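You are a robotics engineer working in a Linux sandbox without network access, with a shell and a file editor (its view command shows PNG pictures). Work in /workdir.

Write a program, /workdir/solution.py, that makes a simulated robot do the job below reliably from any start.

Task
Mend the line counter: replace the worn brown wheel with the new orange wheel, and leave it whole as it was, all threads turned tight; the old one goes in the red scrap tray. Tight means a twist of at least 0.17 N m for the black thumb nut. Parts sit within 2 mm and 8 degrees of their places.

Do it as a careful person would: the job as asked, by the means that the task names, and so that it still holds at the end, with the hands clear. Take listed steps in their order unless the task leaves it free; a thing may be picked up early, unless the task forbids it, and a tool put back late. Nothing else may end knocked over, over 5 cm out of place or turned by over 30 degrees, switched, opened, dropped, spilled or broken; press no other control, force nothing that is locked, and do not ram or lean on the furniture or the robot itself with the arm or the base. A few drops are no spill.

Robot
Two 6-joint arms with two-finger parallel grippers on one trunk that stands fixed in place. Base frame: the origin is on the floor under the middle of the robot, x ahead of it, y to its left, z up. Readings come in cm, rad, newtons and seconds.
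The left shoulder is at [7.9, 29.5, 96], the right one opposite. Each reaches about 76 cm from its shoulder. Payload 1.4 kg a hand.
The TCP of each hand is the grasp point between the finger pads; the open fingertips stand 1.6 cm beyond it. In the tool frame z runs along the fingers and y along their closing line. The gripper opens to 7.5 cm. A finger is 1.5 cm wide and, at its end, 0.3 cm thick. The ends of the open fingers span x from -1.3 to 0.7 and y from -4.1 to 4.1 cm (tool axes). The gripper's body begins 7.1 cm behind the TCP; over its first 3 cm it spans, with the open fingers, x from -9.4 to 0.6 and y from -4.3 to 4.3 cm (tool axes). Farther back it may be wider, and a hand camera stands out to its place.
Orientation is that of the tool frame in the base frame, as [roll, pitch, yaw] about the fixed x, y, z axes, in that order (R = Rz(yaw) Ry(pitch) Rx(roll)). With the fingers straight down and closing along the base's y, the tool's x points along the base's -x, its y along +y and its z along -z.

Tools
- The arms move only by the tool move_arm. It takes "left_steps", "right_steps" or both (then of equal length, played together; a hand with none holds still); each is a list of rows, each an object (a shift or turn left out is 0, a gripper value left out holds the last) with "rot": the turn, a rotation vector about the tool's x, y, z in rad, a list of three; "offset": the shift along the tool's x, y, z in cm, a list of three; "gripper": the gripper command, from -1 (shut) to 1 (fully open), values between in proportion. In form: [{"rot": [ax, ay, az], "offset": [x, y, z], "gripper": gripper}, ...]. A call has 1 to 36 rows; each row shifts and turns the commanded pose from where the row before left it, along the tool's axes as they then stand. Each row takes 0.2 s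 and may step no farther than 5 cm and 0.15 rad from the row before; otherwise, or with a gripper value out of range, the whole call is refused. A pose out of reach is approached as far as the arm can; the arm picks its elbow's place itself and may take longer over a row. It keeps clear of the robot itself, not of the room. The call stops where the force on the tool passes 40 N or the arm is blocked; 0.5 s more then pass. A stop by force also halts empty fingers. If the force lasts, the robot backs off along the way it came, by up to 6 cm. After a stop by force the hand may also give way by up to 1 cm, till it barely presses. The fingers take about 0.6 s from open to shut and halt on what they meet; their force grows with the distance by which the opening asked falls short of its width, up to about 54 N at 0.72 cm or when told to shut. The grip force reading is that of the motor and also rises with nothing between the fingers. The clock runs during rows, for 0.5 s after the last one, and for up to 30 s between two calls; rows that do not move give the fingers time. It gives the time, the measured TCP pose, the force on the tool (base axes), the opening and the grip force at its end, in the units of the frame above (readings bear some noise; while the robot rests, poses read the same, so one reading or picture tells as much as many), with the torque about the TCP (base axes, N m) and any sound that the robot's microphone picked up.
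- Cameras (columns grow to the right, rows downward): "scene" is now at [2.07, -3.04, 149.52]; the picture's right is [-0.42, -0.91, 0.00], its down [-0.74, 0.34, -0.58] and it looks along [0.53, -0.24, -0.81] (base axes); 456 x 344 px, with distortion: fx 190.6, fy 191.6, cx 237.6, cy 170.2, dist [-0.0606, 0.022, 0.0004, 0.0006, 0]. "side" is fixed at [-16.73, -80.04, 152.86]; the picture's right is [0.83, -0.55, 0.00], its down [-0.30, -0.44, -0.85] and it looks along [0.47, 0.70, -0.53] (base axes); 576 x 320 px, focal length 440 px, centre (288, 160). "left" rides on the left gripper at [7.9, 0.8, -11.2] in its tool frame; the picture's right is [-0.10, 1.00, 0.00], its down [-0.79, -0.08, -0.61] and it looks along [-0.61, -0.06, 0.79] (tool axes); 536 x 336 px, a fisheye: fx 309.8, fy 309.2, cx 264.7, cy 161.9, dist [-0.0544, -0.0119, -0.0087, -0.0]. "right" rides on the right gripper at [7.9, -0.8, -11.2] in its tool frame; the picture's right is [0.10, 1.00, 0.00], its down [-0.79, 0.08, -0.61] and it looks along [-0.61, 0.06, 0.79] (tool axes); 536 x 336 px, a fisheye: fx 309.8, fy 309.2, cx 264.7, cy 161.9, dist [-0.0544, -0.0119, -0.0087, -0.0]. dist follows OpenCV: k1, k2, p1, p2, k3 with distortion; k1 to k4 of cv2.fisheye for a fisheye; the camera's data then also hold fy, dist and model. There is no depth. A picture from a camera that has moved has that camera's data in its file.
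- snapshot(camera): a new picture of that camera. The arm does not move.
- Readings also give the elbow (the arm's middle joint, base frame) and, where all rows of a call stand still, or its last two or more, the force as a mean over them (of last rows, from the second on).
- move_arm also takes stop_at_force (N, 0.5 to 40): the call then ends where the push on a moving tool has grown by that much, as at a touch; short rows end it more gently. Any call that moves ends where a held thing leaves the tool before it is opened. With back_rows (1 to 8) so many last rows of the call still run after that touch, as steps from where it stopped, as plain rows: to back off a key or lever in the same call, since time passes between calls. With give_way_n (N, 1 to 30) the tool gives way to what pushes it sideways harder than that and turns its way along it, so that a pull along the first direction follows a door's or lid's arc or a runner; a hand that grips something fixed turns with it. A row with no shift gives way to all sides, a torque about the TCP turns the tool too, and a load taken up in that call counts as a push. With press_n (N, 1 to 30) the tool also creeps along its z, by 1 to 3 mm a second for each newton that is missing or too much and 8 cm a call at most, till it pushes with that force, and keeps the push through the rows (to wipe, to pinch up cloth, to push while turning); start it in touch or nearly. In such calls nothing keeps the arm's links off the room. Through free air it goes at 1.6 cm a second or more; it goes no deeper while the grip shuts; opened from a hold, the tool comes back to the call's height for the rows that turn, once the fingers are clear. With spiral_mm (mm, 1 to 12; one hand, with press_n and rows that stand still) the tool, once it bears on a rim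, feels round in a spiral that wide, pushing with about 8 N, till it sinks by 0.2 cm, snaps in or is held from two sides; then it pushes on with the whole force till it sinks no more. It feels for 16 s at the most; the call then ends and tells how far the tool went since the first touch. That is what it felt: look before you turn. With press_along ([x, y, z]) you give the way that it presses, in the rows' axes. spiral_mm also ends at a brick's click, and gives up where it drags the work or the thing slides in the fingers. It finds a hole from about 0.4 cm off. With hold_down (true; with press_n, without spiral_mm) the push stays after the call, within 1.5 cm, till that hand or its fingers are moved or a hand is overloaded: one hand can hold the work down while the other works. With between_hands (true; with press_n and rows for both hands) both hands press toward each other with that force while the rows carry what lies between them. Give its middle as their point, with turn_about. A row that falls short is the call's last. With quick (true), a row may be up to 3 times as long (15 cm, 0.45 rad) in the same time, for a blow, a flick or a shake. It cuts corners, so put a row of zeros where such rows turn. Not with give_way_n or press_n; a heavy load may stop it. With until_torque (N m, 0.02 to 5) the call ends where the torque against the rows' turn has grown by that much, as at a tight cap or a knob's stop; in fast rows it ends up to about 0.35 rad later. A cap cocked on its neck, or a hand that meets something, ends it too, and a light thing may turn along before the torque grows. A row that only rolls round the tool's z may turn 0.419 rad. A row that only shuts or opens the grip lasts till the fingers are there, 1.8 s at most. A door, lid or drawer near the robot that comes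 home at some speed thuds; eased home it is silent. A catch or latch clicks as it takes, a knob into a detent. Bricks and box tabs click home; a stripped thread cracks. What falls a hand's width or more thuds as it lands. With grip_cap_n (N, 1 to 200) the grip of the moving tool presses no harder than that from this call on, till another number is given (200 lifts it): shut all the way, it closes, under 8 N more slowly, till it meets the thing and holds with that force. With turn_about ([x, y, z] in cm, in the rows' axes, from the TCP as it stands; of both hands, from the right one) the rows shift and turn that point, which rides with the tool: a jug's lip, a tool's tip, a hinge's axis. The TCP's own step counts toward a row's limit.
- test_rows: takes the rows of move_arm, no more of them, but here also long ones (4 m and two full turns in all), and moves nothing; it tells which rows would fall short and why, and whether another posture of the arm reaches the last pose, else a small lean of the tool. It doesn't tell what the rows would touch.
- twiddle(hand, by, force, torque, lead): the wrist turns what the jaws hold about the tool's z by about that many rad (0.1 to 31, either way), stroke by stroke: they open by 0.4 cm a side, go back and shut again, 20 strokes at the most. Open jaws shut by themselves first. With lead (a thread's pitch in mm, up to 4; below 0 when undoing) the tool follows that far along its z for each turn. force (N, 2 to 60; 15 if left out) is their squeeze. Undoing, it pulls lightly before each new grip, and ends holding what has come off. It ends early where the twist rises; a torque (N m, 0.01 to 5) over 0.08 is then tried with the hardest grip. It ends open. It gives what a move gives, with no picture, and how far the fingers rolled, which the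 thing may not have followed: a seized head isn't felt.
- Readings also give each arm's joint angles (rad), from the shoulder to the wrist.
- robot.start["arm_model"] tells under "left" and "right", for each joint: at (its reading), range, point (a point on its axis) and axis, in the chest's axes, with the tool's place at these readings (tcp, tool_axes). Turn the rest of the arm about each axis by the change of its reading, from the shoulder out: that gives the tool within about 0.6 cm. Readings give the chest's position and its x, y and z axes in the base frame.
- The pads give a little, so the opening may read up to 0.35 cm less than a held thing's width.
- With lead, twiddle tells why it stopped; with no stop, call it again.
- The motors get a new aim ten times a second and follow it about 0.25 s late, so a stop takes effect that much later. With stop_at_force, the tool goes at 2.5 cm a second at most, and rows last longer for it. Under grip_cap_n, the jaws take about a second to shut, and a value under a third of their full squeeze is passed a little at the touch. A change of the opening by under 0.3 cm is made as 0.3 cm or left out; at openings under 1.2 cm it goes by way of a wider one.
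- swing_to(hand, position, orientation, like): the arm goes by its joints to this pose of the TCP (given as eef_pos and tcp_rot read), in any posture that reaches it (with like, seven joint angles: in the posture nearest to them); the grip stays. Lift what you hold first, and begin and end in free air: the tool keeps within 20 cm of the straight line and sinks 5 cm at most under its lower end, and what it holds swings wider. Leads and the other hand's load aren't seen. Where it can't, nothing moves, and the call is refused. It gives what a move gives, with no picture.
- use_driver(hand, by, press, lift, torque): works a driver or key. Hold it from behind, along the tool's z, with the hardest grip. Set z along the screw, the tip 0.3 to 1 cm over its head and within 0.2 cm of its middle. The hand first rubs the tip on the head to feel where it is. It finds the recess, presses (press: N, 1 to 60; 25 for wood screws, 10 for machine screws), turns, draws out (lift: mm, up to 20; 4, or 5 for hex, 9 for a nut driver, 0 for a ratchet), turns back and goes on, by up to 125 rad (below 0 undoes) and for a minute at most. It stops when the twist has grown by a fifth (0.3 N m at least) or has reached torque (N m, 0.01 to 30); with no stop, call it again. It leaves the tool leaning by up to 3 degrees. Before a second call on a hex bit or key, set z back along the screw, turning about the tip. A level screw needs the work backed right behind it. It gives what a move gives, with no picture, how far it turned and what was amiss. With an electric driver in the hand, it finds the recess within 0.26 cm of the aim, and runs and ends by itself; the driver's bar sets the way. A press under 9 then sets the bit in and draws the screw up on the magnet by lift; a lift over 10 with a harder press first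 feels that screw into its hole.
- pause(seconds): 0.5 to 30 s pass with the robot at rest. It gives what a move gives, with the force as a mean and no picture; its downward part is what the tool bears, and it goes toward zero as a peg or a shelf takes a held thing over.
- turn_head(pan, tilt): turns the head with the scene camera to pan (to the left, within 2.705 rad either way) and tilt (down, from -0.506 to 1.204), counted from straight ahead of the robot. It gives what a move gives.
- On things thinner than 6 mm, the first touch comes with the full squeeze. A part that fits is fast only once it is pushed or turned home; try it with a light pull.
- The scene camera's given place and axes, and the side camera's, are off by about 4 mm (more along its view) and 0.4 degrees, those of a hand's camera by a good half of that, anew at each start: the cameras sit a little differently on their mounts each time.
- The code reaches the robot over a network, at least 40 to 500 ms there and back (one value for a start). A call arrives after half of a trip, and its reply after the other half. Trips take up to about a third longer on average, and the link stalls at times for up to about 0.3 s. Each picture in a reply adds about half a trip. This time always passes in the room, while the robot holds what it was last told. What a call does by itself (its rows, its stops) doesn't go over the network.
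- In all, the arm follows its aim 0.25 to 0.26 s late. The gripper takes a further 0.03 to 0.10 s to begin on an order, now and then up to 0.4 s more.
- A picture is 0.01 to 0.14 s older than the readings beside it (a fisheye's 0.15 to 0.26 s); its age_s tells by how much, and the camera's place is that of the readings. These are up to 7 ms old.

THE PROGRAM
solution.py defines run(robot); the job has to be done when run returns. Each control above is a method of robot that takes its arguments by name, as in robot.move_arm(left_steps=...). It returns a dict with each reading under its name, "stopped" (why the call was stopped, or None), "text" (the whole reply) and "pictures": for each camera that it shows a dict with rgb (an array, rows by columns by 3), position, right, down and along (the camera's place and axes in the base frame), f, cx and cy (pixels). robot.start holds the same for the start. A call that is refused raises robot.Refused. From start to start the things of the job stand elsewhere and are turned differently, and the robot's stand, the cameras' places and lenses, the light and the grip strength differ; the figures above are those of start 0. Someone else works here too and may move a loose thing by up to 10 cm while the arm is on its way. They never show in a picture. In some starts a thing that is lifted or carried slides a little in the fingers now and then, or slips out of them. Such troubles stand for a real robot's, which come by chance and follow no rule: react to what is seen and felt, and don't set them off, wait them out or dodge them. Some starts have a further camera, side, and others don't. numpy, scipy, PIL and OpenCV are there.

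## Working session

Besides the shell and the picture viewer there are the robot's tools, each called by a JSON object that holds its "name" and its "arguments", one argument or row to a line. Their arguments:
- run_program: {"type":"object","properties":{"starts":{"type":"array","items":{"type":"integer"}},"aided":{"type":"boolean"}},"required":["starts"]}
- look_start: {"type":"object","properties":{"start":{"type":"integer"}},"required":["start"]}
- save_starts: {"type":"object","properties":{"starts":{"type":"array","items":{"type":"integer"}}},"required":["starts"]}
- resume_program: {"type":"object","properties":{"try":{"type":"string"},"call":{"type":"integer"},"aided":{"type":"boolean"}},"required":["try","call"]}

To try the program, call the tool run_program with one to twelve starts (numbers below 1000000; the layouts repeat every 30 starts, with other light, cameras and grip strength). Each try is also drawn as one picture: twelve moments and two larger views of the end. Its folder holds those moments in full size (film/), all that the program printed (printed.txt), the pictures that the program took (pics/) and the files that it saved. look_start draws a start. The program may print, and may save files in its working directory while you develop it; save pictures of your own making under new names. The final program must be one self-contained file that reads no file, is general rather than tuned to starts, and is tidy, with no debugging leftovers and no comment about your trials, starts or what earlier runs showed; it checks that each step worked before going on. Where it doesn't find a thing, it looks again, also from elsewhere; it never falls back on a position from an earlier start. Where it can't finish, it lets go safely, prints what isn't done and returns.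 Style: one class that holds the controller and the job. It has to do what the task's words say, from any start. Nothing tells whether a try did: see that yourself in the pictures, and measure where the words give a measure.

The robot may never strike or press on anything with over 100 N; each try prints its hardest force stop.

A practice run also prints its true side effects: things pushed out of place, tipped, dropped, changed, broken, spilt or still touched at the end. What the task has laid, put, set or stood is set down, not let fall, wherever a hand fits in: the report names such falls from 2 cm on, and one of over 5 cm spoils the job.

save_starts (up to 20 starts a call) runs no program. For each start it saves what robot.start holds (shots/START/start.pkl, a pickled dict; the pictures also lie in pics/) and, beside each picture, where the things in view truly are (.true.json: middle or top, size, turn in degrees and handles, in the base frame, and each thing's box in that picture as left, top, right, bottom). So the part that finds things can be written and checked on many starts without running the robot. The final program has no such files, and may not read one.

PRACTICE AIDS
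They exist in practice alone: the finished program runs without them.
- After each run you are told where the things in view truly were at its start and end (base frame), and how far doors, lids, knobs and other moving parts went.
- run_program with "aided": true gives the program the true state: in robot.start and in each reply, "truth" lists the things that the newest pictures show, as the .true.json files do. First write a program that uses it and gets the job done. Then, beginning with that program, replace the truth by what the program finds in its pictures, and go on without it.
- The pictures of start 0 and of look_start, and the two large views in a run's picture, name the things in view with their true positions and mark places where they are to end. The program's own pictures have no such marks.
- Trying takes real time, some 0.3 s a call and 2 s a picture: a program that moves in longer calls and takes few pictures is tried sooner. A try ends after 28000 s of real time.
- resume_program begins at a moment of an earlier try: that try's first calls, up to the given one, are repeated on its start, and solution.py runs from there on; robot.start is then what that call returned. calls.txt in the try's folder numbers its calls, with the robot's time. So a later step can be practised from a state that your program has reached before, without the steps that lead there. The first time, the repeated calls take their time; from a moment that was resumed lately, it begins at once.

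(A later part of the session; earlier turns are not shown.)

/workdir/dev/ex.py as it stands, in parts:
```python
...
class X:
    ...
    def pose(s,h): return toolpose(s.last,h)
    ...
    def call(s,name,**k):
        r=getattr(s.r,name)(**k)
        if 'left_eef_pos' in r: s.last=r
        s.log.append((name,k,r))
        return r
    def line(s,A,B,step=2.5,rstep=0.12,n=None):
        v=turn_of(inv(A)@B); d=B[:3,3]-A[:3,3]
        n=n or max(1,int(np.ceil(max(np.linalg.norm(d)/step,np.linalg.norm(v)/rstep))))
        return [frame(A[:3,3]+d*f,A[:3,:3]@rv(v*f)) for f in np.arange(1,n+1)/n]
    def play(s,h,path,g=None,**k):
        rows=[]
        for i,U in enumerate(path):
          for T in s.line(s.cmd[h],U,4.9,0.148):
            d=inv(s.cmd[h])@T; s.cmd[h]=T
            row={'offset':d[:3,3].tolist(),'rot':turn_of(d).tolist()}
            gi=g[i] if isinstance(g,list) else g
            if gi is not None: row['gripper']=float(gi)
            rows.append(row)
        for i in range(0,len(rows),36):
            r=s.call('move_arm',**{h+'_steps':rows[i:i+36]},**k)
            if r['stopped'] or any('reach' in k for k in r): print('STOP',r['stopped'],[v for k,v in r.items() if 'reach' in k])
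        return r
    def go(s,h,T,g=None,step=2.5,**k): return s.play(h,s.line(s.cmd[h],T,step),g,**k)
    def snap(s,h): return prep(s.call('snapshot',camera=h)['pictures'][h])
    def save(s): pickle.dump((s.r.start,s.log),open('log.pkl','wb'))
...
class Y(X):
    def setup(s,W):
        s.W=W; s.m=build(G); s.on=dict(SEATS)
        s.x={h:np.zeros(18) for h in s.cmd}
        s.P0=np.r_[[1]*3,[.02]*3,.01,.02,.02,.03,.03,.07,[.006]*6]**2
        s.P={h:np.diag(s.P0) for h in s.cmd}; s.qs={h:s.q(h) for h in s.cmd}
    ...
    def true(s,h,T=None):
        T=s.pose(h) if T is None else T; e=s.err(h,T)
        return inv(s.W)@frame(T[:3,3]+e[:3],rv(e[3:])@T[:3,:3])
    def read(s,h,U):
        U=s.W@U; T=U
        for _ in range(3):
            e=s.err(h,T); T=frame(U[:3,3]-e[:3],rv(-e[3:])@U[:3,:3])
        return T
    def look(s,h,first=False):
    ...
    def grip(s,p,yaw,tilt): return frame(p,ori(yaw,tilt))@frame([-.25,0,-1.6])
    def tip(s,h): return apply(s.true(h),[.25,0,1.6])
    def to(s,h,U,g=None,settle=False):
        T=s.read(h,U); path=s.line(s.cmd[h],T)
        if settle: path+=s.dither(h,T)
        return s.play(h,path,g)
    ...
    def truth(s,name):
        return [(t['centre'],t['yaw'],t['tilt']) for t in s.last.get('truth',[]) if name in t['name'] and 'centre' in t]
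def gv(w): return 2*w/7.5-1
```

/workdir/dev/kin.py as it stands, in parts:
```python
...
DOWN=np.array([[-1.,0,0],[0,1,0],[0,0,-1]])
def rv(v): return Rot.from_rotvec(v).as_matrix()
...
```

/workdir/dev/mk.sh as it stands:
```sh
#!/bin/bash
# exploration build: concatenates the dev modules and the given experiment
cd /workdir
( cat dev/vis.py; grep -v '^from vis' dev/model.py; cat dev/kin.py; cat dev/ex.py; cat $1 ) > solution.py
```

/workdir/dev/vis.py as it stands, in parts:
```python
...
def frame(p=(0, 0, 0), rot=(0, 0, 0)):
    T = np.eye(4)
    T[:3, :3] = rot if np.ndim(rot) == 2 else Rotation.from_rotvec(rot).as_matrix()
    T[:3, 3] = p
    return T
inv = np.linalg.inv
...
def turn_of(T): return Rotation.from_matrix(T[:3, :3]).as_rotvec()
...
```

```bash
cd /workdir; cat > /tmp/j.py <<'E'
import sys; sys.path.insert(0,'dev')
from kin import *
np.set_printoptions(precision=1,suppress=True,linewidth=200)
for f in('runs/007_start10/log.pkl','runs/006_start10/log.pkl'):
  st,log=pickle.load(open(f,'rb'))
  for mode in ('exact',(2,3),(2,2),(1,2),(3,3),(2,4),'mid','after'):
    p=np.array(st['left_eef_pos']);R=Rot.from_euler('xyz',st['left_tcp_rot']).as_matrix();out=[];o2=[]
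    for i,(n,k,r) in enumerate(log):
        if n=='move_arm' and 'left_steps' in k:
            for row in k['left_steps']:
                d=np.array(row['offset']);w=np.array(row['rot'])
                if isinstance(mode,tuple): d=d.round(mode[0]);w=w.round(mode[1])
                if mode=='mid': d=rv(w/2)@d
                if mode=='after': d=rv(w)@d
                p=p+R@d; R=R@rv(w)
            if len(k['left_steps']) in(10,11,21,25,33): out.append((np.array(r['left_eef_pos'])-p)*10); o2.append(Rot.from_matrix(Rot.from_euler('xyz',r['left_tcp_rot']).as_matrix()@R.T).as_rotvec()*1e3)
    out=np.array(out);o2=np.array(o2);print(mode,out[:4].mean(0),out[-4:].mean(0),o2[:4].mean(0),o2[-4:].mean(0))
E
python3 /tmp/j.py
```

```text
exact [-0.9 -0.5 -0.9] [-1.4 -3.7 -3.2] [ 2.4 -1.  -1. ] [-0.2  3.5 -0.9]
(2, 3) [-0.4  0.  -0.1] [-0.8  0.  -0.8] [ 6.1 -8.1 -7.2] [47.1 11.8 -8.6]
(2, 2) [2.  1.1 1.8] [5.1 0.4 1.4] [ 19.5 -33.8  28.6] [112.  248.6  51. ]
(1, 2) [ 7.8  9.4 -0.7] [18.6 50.  -7.2] [ 19.5 -33.8  28.6] [112.  248.6  51. ]
(3, 3) [-0.5 -0.3 -0.6] [-1.  -4.  -2.7] [ 6.1 -8.1 -7.2] [47.1 11.8 -8.6]
(2, 4) [-0.8 -0.2 -0.5] [-1.3  0.2 -1. ] [ 3.3 -0.7 -0.8] [-0.3  3.9 -0.4]
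mid [-0.4 -2.5 -2.6] [-5.3 -1.4 -1.5] [ 2.4 -1.  -1. ] [-0.2  3.5 -0.9]
after [ 0.3 -4.3 -4.4] [-8.9  1.   0.1] [ 2.4 -1.  -1. ] [-0.2  3.5 -0.9]
exact [-1.2 -0.2 -1.5] [-1.7  1.  -2.4] [ 0.7  4.1 -3.1] [ 2.9  7.6 -1.2]
(2, 3) [-0.9  0.1 -1.8] [-1.6  1.4 -2.2] [1.5 0.7 0.4] [-10.5   3.7  10.8]
(2, 2) [ 1.1  0.8 -0.5] [-0.3  1.2 -0.8] [ 10.4 -20.5   1. ] [14.4 17.7 60.5]
(1, 2) [-0.5  5.5  1.2] [ -1.8  15.  -11.2] [ 10.4 -20.5   1. ] [14.4 17.7 60.5]
(3, 3) [-1.   0.1 -1.4] [-1.5  1.4 -2.5] [1.5 0.7 0.4] [-10.5   3.7  10.8]
(2, 4) [-1.2 -0.2 -1.9] [-1.7  1.  -2.1] [ 1.3  4.2 -3.1] [ 4.8  8.2 -1.4]
mid [-2.3 -2.1 -2.6] [  3.6 -34.5  20. ] [ 0.7  4.1 -3.1] [ 2.9  7.6 -1.2]
after [-3.3 -4.1 -3.7] [  8.9 -70.   42.4] [ 0.7  4.1 -3.1] [ 2.9  7.6 -1.2]
```

```bash
cd /workdir
python3 - <<'E'
s=open('dev/ex.py').read()
s=s.replace("""          for T in s.line(s.cmd[h],U,4.9,0.148):
            d=inv(s.cmd[h])@T; s.cmd[h]=T
            row={'offset':d[:3,3].tolist(),'rot':turn_of(d).tolist()}
""","""          for T in s.line(s.cmd[h],U,*((14,.44) if k.get('quick') else (4.9,0.148))):
            d=inv(s.cmd[h])@T
            row={'offset':d[:3,3].round(2).tolist(),'rot':turn_of(d).round(4).tolist()}
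            s.cmd[h]=s.cmd[h]@frame(row['offset'],row['rot'])
""")
open('dev/ex.py','w').write(s)
E
cat > /tmp/e.py <<'E'
def run(robot):
    x=Y(robot);h='left'
    x.setup(frame([46.5,9.5,74]))
    x.go('right',frame([25,-28,98],DOWN))
    x.to(h,x.grip([-4,0,13],0,20)); x.look(h,True)
    def park(p,yaw,tilt,w,name):
        x.to(h,x.grip([p[0],p[1],11],yaw,tilt)); x.to(h,x.grip([p[0],p[1],p[2]+1.5],yaw,tilt),settle=True)
        x.to(h,x.grip([p[0],p[1],p[2]-.4],yaw,tilt)); print('down',x.tip(h),x.truth(name))
        x.play(h,[x.cmd[h]]*2,gv(w)); x.to(h,x.grip([p[0],p[1],p[2]+2],yaw,tilt));x.snap(h); print('parked',x.truth(name))
        x.to(h,x.grip([p[0],p[1],11],yaw,tilt))
    N=np.array([0,5.8,7.1]); y0,y1=-120,80;tl=15
    for y in (y1,y0):
        x.to(h,x.grip(N+[0,0,2.5],y,tl),gv(4.2)); x.look(h)
    del x.on['nutL']
    x.to(h,x.grip(N,y0,tl),settle=True); print('tip err',(x.tip(h)-N)*10)
    for k in range(22):
        n=9 if k%2 else 12
        T=x.cmd[h]
        r=x.play(h,[T]*2+[x.read(h,x.grip(N+[0,0,.7*f**2],y0+(y1-y0)*f,tl)) for f in np.arange(1,n+1)/n],-1,quick=True)
        print(n,'turned',r[h+'_finger_gap'],r[h+'_gripper_force'],(x.tip(h)-N)*10,r[h+'_moment'],r[h+'_contact_force'],x.truth('nut')[0],r['time'])
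        if x.tip(h)[2]-N[2]>0.5 and k>0: break
        N[2]+=.1*(y1-y0)/360
        T=x.read(h,x.grip(N,y1,tl))
        r=x.play(h,[T,T]+[x.read(h,x.grip(N,y,tl)) for y in np.linspace(y1,y0,n+1)[1:]],gv(4.2),quick=True)
        print('back err',(x.tip(h)-N)*10,x.truth('nut')[0],r['time'])
    x.to(h,x.grip([0,5.8,10],y1,tl)); x.to(h,x.grip([0,5.8,10],0,tl));x.look(h); print(x.truth('nut'))
    park([-2,13,.6],0,tl,4.2,'nut')
    N=np.array([0,-5.8,7.0])
    x.to(h,x.grip(N+[0,0,3],45,0));x.look(h);del x.on['nutR']
    x.to(h,x.grip(N,45,0),settle=True)
    for k in range(3):
        r=x.call('twiddle',hand=h,by=-31,lead=-1.0,force=25); print(r['text'][r['text'].find('right_elbow'):],x.tip(h),r[h+'_finger_gap'],x.truth('nut'),r['time'])
        if r[h+'_gripper_force']>5: break
    x.cmd[h]=x.pose(h)
    U=x.true(h);U[2,3]+=3;x.to(h,U)
    x.to(h,x.grip([0,-5.8,11],0,0));x.look(h)
    park([-8,13,.5],0,0,4.2,'nut')
    tl=20
    for name,z,z0,w,p in(('bridge',6.9,5.6,6,(-8.5,3)),('gear',4.55,4.4,5,(4,13)),('spacer',3.55,3.4,3.6,(-5,18)),('old',2.1,1.8,7.2,(2,19))):
        x.to(h,x.grip([-3,0,12],0,tl),gv(w));x.look(h)
        x.to(h,x.grip([0,0,z+3],0,tl));x.look(h)
        x.to(h,x.grip([0,0,z],0,tl),settle=True);print(name,x.tip(h));x.look(h)
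        r=x.play(h,[x.cmd[h]]*2,-1);print(r[h+'_finger_gap'],x.tip(h));x.look(h)
        del x.on[name]
        tn={'old':'brown'}.get(name,name)
        for zz in (z+1,z+2.5,z-z0+9):
            r=x.to(h,x.grip([0,0,zz],0,tl),settle=False);print(x.tip(h),x.truth(tn),r[h+'_contact_force'])
        x.look(h)
        park([p[0],p[1],z-z0],0,tl,w,tn)
    for p,y,t in(([0,0,8],0,20),([-3,0,9],0,35),([0,5.8,9],0,25),([0,-5.8,9],0,25),([0,0,10],-60,20),([0,0,10],60,15),([0,0,4],0,20),([0,0,9],0,3),([-3,0,16],0,10)):
        x.to(h,x.grip(p,y,t),1);x.look(h)
    x.save()
E
dev/mk.sh /tmp/e.py
```

```text
(no output)
```

{"name": "run_program", "arguments": {
  "starts": [10,2],
  "aided": true
}}

```text
start 10: the program ran to its end; ended at 323 s after 170 calls; force stops 0; side effects: none; picture: runs/008_start10/film.png
truly, at the start (base frame, cm): new orange wheel middle [32.0, 9.4, 74.8], turned -103.0 degrees; brass counter gear middle [46.5, 9.5, 78.9], turned -90.0 degrees; dial bridge middle [46.5, 9.5, 81.0], turned -90.0 degrees; black thumb nut middle [46.5, 15.3, 81.3], turned -90.0 degrees; black thumb nut middle [46.5, 3.7, 81.3], turned -90.0 degrees; worn brown wheel middle [46.5, 9.5, 76.6], turned -90.0 degrees; scrap tray top [37.3, -4.2, 74.4], turned -68.0 degrees; red scrap tray middle [37.3, -4.2, 75.5], turned -68.0 degrees; leaflet middle [71.8, 11.3, 87.3], turned -93.0 degrees
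truly, at the end (base frame, cm): new orange wheel middle [32.0, 9.4, 74.8], turned -103.0 degrees; brass counter gear middle [46.5, 9.5, 78.9], turned -90.0 degrees; dial bridge middle [46.5, 9.5, 81.0], turned -90.0 degrees; black thumb nut middle [45.2, 21.4, 74.7], turned -49.0 degrees; black thumb nut middle [46.5, 3.7, 81.3], turned -90.0 degrees; worn brown wheel middle [46.5, 9.5, 76.6], turned -90.0 degrees; scrap tray top [36.4, -4.3, 74.4], turned -67.0 degrees; red scrap tray middle [36.4, -4.3, 75.5], turned -67.0 degrees; leaflet middle [71.8, 11.3, 87.3], turned -93.0 degrees; green t-shirt middle [54.9, -48.5, 74.2], its own corners (two of the hem, then the upper outer ends) [[28.9, -66.8, 74.2], [28.9, -30.3, 74.3], [67.6, -21.1, 74.3], [67.6, -76.0, 74.3]], the middle of its top edge [77.3, -48.5, 74.2], 100% lying open
.45 -2.25]
down [-7.66  5.99  0.91] [([46.5, 9.5, 81.0], -90.0, 0)]
parked [([46.5, 9.5, 81.0], -90.0, 0)]
look good 0.55 n 454 surprise mm [-0.88  1.75 -1.31]
look good 0.52 n 518 surprise mm [-0.71 -2.03  0.81]
gear [-0.91  1.83  7.7 ]
look good 0.53 n 525 surprise mm [-0.24  0.35  1.56]
0.0 [-0.81  1.78  8.1 ]
look good 0.53 n 511 surprise mm [-0.37 -0.55  0.44]
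[-0.83  1.76  8.18] [([46.5, 9.5, 78.9], -90.0, 0)] [-7.7, 3.2, 14.5]
[-0.83  1.76  8.28] [([46.5, 9.5, 78.9], -90.0, 0)] [-6.1, 3.6, 7.9]
[-0.17  1.64  9.03] [([46.5, 9.5, 78.9], -90.0, 0)] [-5.6, 3.7, -0.3]
look good 0.41 n 512 surprise mm [ 1.68 -0.2  -2.37]
down [ 6.32 14.17  0.16] [([46.5, 9.5, 78.9], -90.0, 0)]
parked [([46.5, 9.5, 78.9], -90.0, 0)]
look good 0.52 n 480 surprise mm [-1.02  1.14 -2.81]
look good 0.52 n 545 surprise mm [-0.32 -1.49  1.2 ]
spacer [-1.45  1.87  7.53]
look good 0.52 n 543 surprise mm [-0.32  0.38  1.58]
0.0 [-1.35  1.86  7.93]
look good 0.51 n 534 surprise mm [-0.52 -0.08  0.77]
[-1.38  1.85  8.03] [([46.5, 9.5, 77.9], -90.0, 0)] [-9.0, 2.5, 20.5]
[-1.38  1.85  8.1 ] [([46.5, 9.5, 77.9], -90.0, 0)] [-8.1, 2.5, 11.1]
[-0.44  1.74  8.97] [([46.5, 9.5, 77.9], -90.0, 0)] [-1.1, 1.0, -0.3]
look good 0.45 n 490 surprise mm [ 1.16 -1.   -2.38]
down [-1.9  20.51 -0.07] []
parked []
look good 0.50 n 444 surprise mm [ 0.1   1.04 -2.13]
look good 0.53 n 522 surprise mm [-5.33  0.71  1.3 ]
old [-2.01  1.71  6.08]
look good 0.57 n 531 surprise mm [ 1.6  -0.58  0.48]
3.98 [-1.96  0.26  6.19]
look good 0.60 n 537 surprise mm [-0.66 -1.14  0.12]
[-2.01  0.16  6.26] [([46.5, 9.5, 76.6], -90.0, 0)] [-10.9, -3.6, 19.1]
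[-2.02  0.15  6.33] [([46.5, 9.5, 76.6], -90.0, 0)] [-8.7, -3.7, 11.0]
[-2.06  0.21  6.57] [([46.5, 9.5, 76.6], -90.0, 0)] [-7.2, -3.0, -12.0]
look good 0.57 n 396 surprise mm [-1.31  2.18 -4.98]
STOP stopped in row 4 (left hand): the held thing left the tool; the commanded pose is now the measured one []
down [ 0.93 10.08 -0.38] [([46.5, 9.5, 76.6], -90.0, 0)]
parked [([46.5, 9.5, 76.6], -90.0, 0)]
look good 0.50 n 373 surprise mm [ 1.41  3.77 -1.48]
look good 0.63 n 356 surprise mm [ 5.26  0.46 -2.62]
look good 0.55 n 410 surprise mm [ 6.03 -2.68 -0.11]
look good 0.53 n 338 surprise mm [ 0.89  1.81 -2.02]
look good 0.41 n 202 surprise mm [ 0.07 -2.96 -4.09]
look good 0.53 n 287 surprise mm [-0.97 10.69 -5.3 ]
look good 0.72 n 374 surprise mm [3.43 0.27 0.73]
look good 0.56 n 368 surprise mm [ 0.54 -3.79 -1.28]
look good 0.61 n 290 surprise mm [18.06 -0.55  1.26]

start 2: the program ran to its end; ended at 175 s after 131 calls; force stops 0; side effects: none; picture: runs/008_start2/film.png
truly, at the start (base frame, cm): new orange wheel middle [55.8, 5.1, 74.8], turned 122.0 degrees; brass counter gear middle [46.5, 9.5, 78.9], turned -90.0 degrees; dial bridge middle [46.5, 9.5, 81.0], turned -90.0 degrees; black thumb nut middle [46.5, 15.3, 81.3], turned -90.0 degrees; black thumb nut middle [46.5, 3.7, 81.3], turned -90.0 degrees; worn brown wheel middle [46.5, 9.5, 76.6], turned -90.0 degrees; scrap tray top [47.1, -10.5, 74.4], turned 65.0 degrees; red scrap tray middle [47.1, -10.5, 75.5], turned 65.0 degrees
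truly, at the end (base frame, cm): new orange wheel middle [55.8, 5.1, 74.8], turned 122.0 degrees; brass counter gear middle [46.5, 9.5, 78.9], turned -90.0 degrees; dial bridge middle [46.5, 9.5, 81.0], turned -90.0 degrees; black thumb nut middle [46.5, 15.3, 81.3], turned -90.0 degrees; black thumb nut middle [46.5, 3.7, 81.3], turned -90.0 degrees; worn brown wheel middle [46.5, 9.5, 76.6], turned -90.0 degrees; scrap tray top [47.1, -10.5, 74.4], turned 65.0 degrees; red scrap tray middle [47.1, -10.5, 75.5], turned 65.0 degrees; leaflet middle [72.6, 10.1, 87.3], turned -91.0 degrees; green t-shirt middle [54.9, -48.5, 74.2], its own corners (two of the hem, then the upper outer ends) [[28.9, -66.8, 74.2], [28.9, -30.3, 74.3], [67.6, -21.1, 74.3], [67.6, -76.0, 74.3]], the middle of its top edge [77.3, -48.5, 74.2], 100% lying open
 9.5, 81.0], -90.0, 0)]
parked [([46.5, 9.5, 81.0], -90.0, 0)]
look good 0.54 n 454 surprise mm [-5.42 -0.35 -0.36]
look good 0.53 n 499 surprise mm [1.99 0.92 0.68]
gear [-1.85 -1.37  6.75]
look good 0.53 n 499 surprise mm [1.65 1.18 0.67]
0.0 [-2.33 -2.74  6.62]
look good 0.61 n 495 surprise mm [-2.1  -2.74  1.34]
[-2.46 -2.99  6.79] [([46.5, 9.5, 78.9], -90.0, 0)] [-3.7, -2.2, 10.2]
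[-2.45 -2.97  6.83] [([46.5, 9.5, 78.9], -90.0, 0)] [-4.8, -1.9, 4.0]
[-2.8  -1.38  7.23] [([46.5, 9.5, 78.9], -90.0, 0)] [-4.8, 3.5, -0.7]
look good 0.56 n 512 surprise mm [-1.27  0.46 -2.07]
down [-8.01 10.98  0.23] [([46.5, 9.5, 78.9], -90.0, 0)]
parked [([46.5, 9.5, 78.9], -90.0, 0)]
look good 0.55 n 452 surprise mm [1.52 1.89 1.3 ]
look good 0.52 n 508 surprise mm [-1.93 -2.21  0.45]
spacer [-2.3  -2.01  6.79]
look good 0.52 n 511 surprise mm [-0.27  0.21  0.92]
0.0 [-2.42 -2.84  6.76]
look good 0.58 n 493 surprise mm [ 0.07 -0.82  0.83]
[-2.4  -2.91  6.88] [([46.5, 9.5, 77.9], -90.0, 0)] [-9.2, 1.4, 13.7]
[-2.41 -2.89  6.96] [([46.5, 9.5, 77.9], -90.0, 0)] [-7.2, 1.2, 6.1]
[-2.77 -1.39  7.53] [([46.5, 9.5, 77.9], -90.0, 0)] [-2.2, 0.5, -2.0]
look good 0.57 n 483 surprise mm [-1.72 -0.1  -2.62]
down [-18.14   8.28   0.24] [([46.5, 9.5, 77.9], -90.0, 0)]
parked [([46.5, 9.5, 77.9], -90.0, 0)]
look good 0.53 n 464 surprise mm [-3.11  1.74  0.71]
look good 0.51 n 494 surprise mm [-0.76 -2.47  1.85]
old [-3.22 -2.66  7.59]
look good 0.52 n 486 surprise mm [ 0.65 -0.47  5.32]
0.0 [-1.15 -5.06  8.62]
look good 0.49 n 511 surprise mm [-0.45  0.57 -0.89]
[-1.16 -5.06  8.67] [([46.5, 9.5, 76.6], -90.0, 0)] [-8.0, 0.7, 24.2]
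[-1.14 -5.06  8.74] [([46.5, 9.5, 76.6], -90.0, 0)] [-5.5, -0.4, 18.8]
[-2.   -2.75  8.74] [([46.5, 9.5, 76.6], -90.0, 0)] [-4.5, 0.5, -0.4]
look good 0.52 n 349 surprise mm [ 5.74 -2.14 -8.84]
down [-13.65  14.08   0.31] [([46.5, 9.5, 76.6], -90.0, 0)]
parked [([46.5, 9.5, 76.6], -90.0, 0)]
look good 0.53 n 382 surprise mm [-0.98  1.59  1.05]
look good 0.53 n 376 surprise mm [ 4.45 -2.48 -1.37]
look good 0.54 n 373 surprise mm [-0.26  0.27  0.7 ]
look good 0.55 n 399 surprise mm [1.46 1.05 0.97]
look good 0.46 n 349 surprise mm [-6.55  1.08 -0.96]
STOP None ['row 17 (row 17: joint 6 at its end (1 is at the shoulder); short by 0.1 cm and 0.105 rad)']
look good 0.68 n 279 surprise mm [ 1.73 -1.   -2.6 ]
look good 0.59 n 376 surprise mm [ 3.41  1.55 -0.58]
look good 0.48 n 413 surprise mm [ 0.39 -1.45 -3.51]
look good 0.59 n 322 surprise mm [ 8.34 -5.27 -1.82]
```

```bash
cd /workdir; ls -l --time-style=full-iso runs/00[89]*/{printed.txt,solution.py,pics/000_left.png}; d=$(ls -d runs/*start10 | tail -1); head -75 $d/printed.txt | cut -c1-330
```

```text
-rw-r--r-- 1 agent agent 222077 1970-01-01 00:00:00.000000000 +0000 runs/008_start10/pics/000_left.png
-rw-r--r-- 1 agent agent   8523 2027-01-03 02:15:37.594779380 +0000 runs/008_start10/printed.txt
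-rw-r--r-- 1 agent agent  22387 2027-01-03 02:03:49.018038221 +0000 runs/008_start10/solution.py
-rw-r--r-- 1 agent agent 205665 1970-01-01 00:00:00.000000000 +0000 runs/008_start2/pics/000_left.png
-rw-r--r-- 1 agent agent   5394 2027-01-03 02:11:19.410790975 +0000 runs/008_start2/printed.txt
-rw-r--r-- 1 agent agent  22387 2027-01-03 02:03:48.154565299 +0000 runs/008_start2/solution.py
look good 0.95 n 581 surprise mm [ 2.55  3.06 -5.33]
look good 0.94 n 304 surprise mm [-1.11  1.43  0.9 ]
STOP None ['row 4 (row 4: joint 6 at its end (1 is at the shoulder); short by 0.1 cm and 0.122 rad)']
look good 0.96 n 275 surprise mm [-0.82  0.47  0.49]
tip err [-2.76  2.42  2.15]
STOP None ['row 3 (row 3: joint 6 at its end (1 is at the shoulder); short by 0.1 cm and 0.297 rad)']
12 turned 2.37 59.7 [-0.75  3.21  2.28] [0.04, 0.04, -0.05] [-0.8, 0.0, 0.4] ([46.5, 15.3, 81.3], -90.0, 0) 16.3
back err [-1.85  4.3  -4.17] ([46.5, 15.3, 81.3], -90.0, 0) 20.0
9 turned 2.37 59.4 [-0.67  1.28 -3.49] [0.28, 0.36, -0.08] [-4.0, 0.7, -4.3] ([46.5, 15.3, 81.4], 109.0, 0) 23.2
back err [-2.53  3.9  -3.54] ([46.5, 15.3, 81.4], 110.0, 0) 26.3
12 turned 2.38 59.7 [-1.05  2.23 -2.33] [0.29, 0.69, -0.08] [-0.6, 0.3, -0.7] ([46.5, 15.3, 81.4], -51.0, 0) 30.1
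back err [-2.76  5.03 -4.4 ] ([46.5, 15.3, 81.4], -50.0, 0) 33.8
9 turned 2.39 60.0 [-0.67  1.09 -3.4 ] [-0.03, -0.02, -0.08] [-6.4, 2.9, -3.7] ([46.5, 15.3, 81.5], 149.0, 0) 37.0
back err [-3.71  3.7  -4.55] ([46.5, 15.3, 81.5], 149.0, 0) 40.0
12 turned 2.41 59.6 [-0.8   1.18 -2.93] [0.29, 0.55, -0.07] [1.6, -2.1, -3.7] ([46.5, 15.3, 81.5], -11.0, 0) 43.8
back err [-1.47  3.58 -3.57] ([46.5, 15.3, 81.5], -11.0, 0) 47.4
9 turned 2.41 59.4 [-0.82  1.83 -2.68] [0.13, 0.28, -0.05] [-5.3, 2.7, -3.4] ([46.5, 15.3, 81.6], -172.0, 0) 50.6
back err [-2.24  4.28 -3.86] ([46.5, 15.3, 81.6], -172.0, 0) 53.7
12 turned 2.41 60.4 [-0.89  1.69 -2.63] [0.37, 0.45, -0.09] [-3.2, 0.2, -3.7] ([46.5, 15.3, 81.6], 27.0, 0) 57.7
back err [-3.31  4.27 -4.2 ] ([46.5, 15.3, 81.6], 27.0, 0) 61.4
9 turned 2.39 59.9 [-0.53  1.47 -2.39] [0.23, 0.49, -0.07] [1.1, -1.2, -4.8] ([46.5, 15.3, 81.7], -135.0, 0) 64.7
back err [-2.97  4.24 -3.66] ([46.5, 15.3, 81.7], -135.0, 0) 68.0
12 turned 2.37 60.2 [-0.59  1.53 -3.04] [0.09, 0.29, -0.07] [-4.7, 1.2, -3.2] ([46.5, 15.3, 81.7], 65.0, 0) 71.8
back err [-2.5   4.51 -3.9 ] ([46.5, 15.3, 81.7], 65.0, 0) 75.4
9 turned 2.38 60.4 [-0.81  1.49 -3.19] [0.21, 0.47, -0.09] [-2.9, 1.3, -3.3] ([46.5, 15.3, 81.8], -95.0, 0) 78.6
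back err [-3.27  4.93 -4.47] ([46.5, 15.3, 81.8], -95.0, 0) 81.6
12 turned 2.39 59.9 [-0.64  1.11 -3.66] [0.16, 0.04, -0.06] [-5.3, 2.8, -3.9] ([46.5, 15.3, 81.8], 105.0, 0) 85.3
back err [-2.86  4.78 -3.73] ([46.5, 15.3, 81.8], 105.0, 0) 89.1
9 turned 2.39 60.1 [-2.05  4.77  3.64] [0.01, -0.01, -0.07] [-6.1, 2.1, -0.2] ([46.3, 15.7, 82.5], -55.0, 1) 92.2
back err [-1.85  4.08 -3.27] ([45.2, 21.4, 74.7], -49.0, 0) 95.3
12 turned 0.0 41.5 [-2.54  4.59  3.47] [0.03, -0.05, -0.05] [-6.9, 3.0, 0.3] ([45.2, 21.4, 74.7], -49.0, 0) 99.1
back err [-3.05  4.51 -4.42] ([45.2, 21.4, 74.7], -49.0, 0) 102.7
9 turned 0.0 46.1 [-3.32  4.1   3.12] [-0.01, -0.08, -0.08] [-6.2, 3.0, -1.2] ([45.2, 21.4, 74.7], -49.0, 0) 105.9
back err [-2.95  4.04 -4.59] ([45.2, 21.4, 74.7], -49.0, 0) 108.9
12 turned 0.0 45.5 [-2.    5.71  3.57] [0.0, -0.03, -0.06] [-7.5, 4.0, -0.6] ([45.2, 21.4, 74.7], -49.0, 0) 113.1
back err [-3.27  4.51 -4.14] ([45.2, 21.4, 74.7], -49.0, 0) 116.8
9 turned 0.0 41.8 [-2.36  6.3   3.91] [0.02, -0.05, -0.03] [-4.2, 2.5, -0.6] ([45.2, 21.4, 74.7], -49.0, 0) 120.0
back err [-2.82  4.88 -3.5 ] ([45.2, 21.4, 74.7], -49.0, 0) 123.0
12 turned 0.0 45.3 [-3.55  6.37  3.36] [0.0, -0.02, -0.09] [-3.0, 1.8, -0.4] ([45.2, 21.4, 74.7], -49.0, 0) 126.9
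back err [-2.82  3.99 -4.03] ([45.2, 21.4, 74.7], -49.0, 0) 130.5
9 turned 0.0 45.6 [-2.7   6.52  3.59] [0.03, -0.06, -0.07] [-6.1, 2.4, 0.7] ([45.2, 21.4, 74.7], -49.0, 0) 133.7
back err [-2.64  4.98 -4.62] ([45.2, 21.4, 74.7], -49.0, 0) 136.8
12 turned 0.0 40.8 [-2.47  5.44  3.17] [0.01, -0.04, -0.12] [-5.1, 2.5, -0.3] ([45.2, 21.4, 74.7], -49.0, 0) 140.8
back err [-2.32  3.8  -4.23] ([45.2, 21.4, 74.7], -49.0, 0) 144.4
9 turned 0.0 44.7 [-2.42  5.49  3.2 ] [0.02, -0.05, -0.08] [-4.9, 3.8, -1.3] ([45.2, 21.4, 74.7], -49.0, 0) 147.6
back err [-2.69  4.19 -3.32] ([45.2, 21.4, 74.7], -49.0, 0) 150.6
12 turned 0.0 46.0 [-2.75  6.32  3.25] [0.01, -0.05, -0.11] [-3.9, 1.6, 0.1] ([45.2, 21.4, 74.7], -49.0, 0) 154.6
back err [-2.54  4.78 -4.16] ([45.2, 21.4, 74.7], -49.0, 0) 158.3
9 turned 0.0 44.9 [-2.34  6.24  2.79] [0.02, -0.03, -0.07] [-2.6, 2.3, -1.0] ([45.2, 21.4, 74.7], -49.0, 0) 161.7
back err [-2.5   4.88 -3.02] ([45.2, 21.4, 74.7], -49.0, 0) 164.7
STOP None ['row 6 (row 6: joint 6 at its end (1 is at the shoulder); short by 0.1 cm and 0.122 rad)']
STOP None ['row 1 (row 1: joint 6 at its end (1 is at the shoulder); short by 0.1 cm and 0.105 rad)']
look good 0.70 n 476 surprise mm [-3.27 -3.1   2.31]
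[([45.2, 21.4, 74.7], -49.0, 0), ([46.5, 3.7, 81.3], -90.0, 0)]
down [7.08 2.64 1.3 ] [([45.2, 21.4, 74.7], -49.0, 0), ([46.5, 3.7, 81.3], -90.0, 0)]
parked [([45.2, 21.4, 74.7], -49.0, 0), ([46.5, 3.7, 81.3], -90.0, 0)]
look good 0.81 n 143 surprise mm [-1.5  -3.58 -0.6 ]
right_elbow: [4.59, -30.11, 122.21]
chest position: [-0.01, -0.0, 96.01]
chest axes: [[1.0, 0.0, 0.0], [0.0, 1.0, 0.0], [0.0, 0.0, 1.0]]
head pan, tilt: [0.487, 0.941]
fingers rolled: 0.0
strokes: 0
stopped: the jaws are shut, and hold nothing [-9.16 13.43  5.36] 0.0 [([45.2, 21.4, 74.7], -49.0, 0), ([46.5, 3.7, 81.3], -90.0, 0)] 187.9
STOP None ['row 12 (row 12: joint 4 at its end (1 is at the shoulder); short by 0.5 cm and 0.035 rad)']
look good 0.92 n 496 surprise mm [ 2.77 -0.22  0.75]
down [-5.48 15.92  0.31] [([45.2, 21.4, 74.7], -49.0, 0), ([46.5, 3.7, 81.3], -90.0, 0)]
parked [([45.2, 21.4, 74.7], -49.0, 0), ([46.5, 3.7, 81.3], -90.0, 0)]
look good 0.90 n 523 surprise mm [ 1.36  0.22 -1.17]
look good 0.90 n 538 surprise mm [-0.32 -2.52  0.72]
bridge [0.16 1.49 8.02]
look good 0.85 n 589 surprise mm [ 1.36 -0.37  0.65]
0.0 [0.63 1.77 8.19]
look good 0.85 n 575 surprise mm [0.5  0.21 0.46]
[0.64 1.74 8.28] [([46.5, 9.5, 81.0], -90.0, 0)] [-2.2, 0.2, 2.6]
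```

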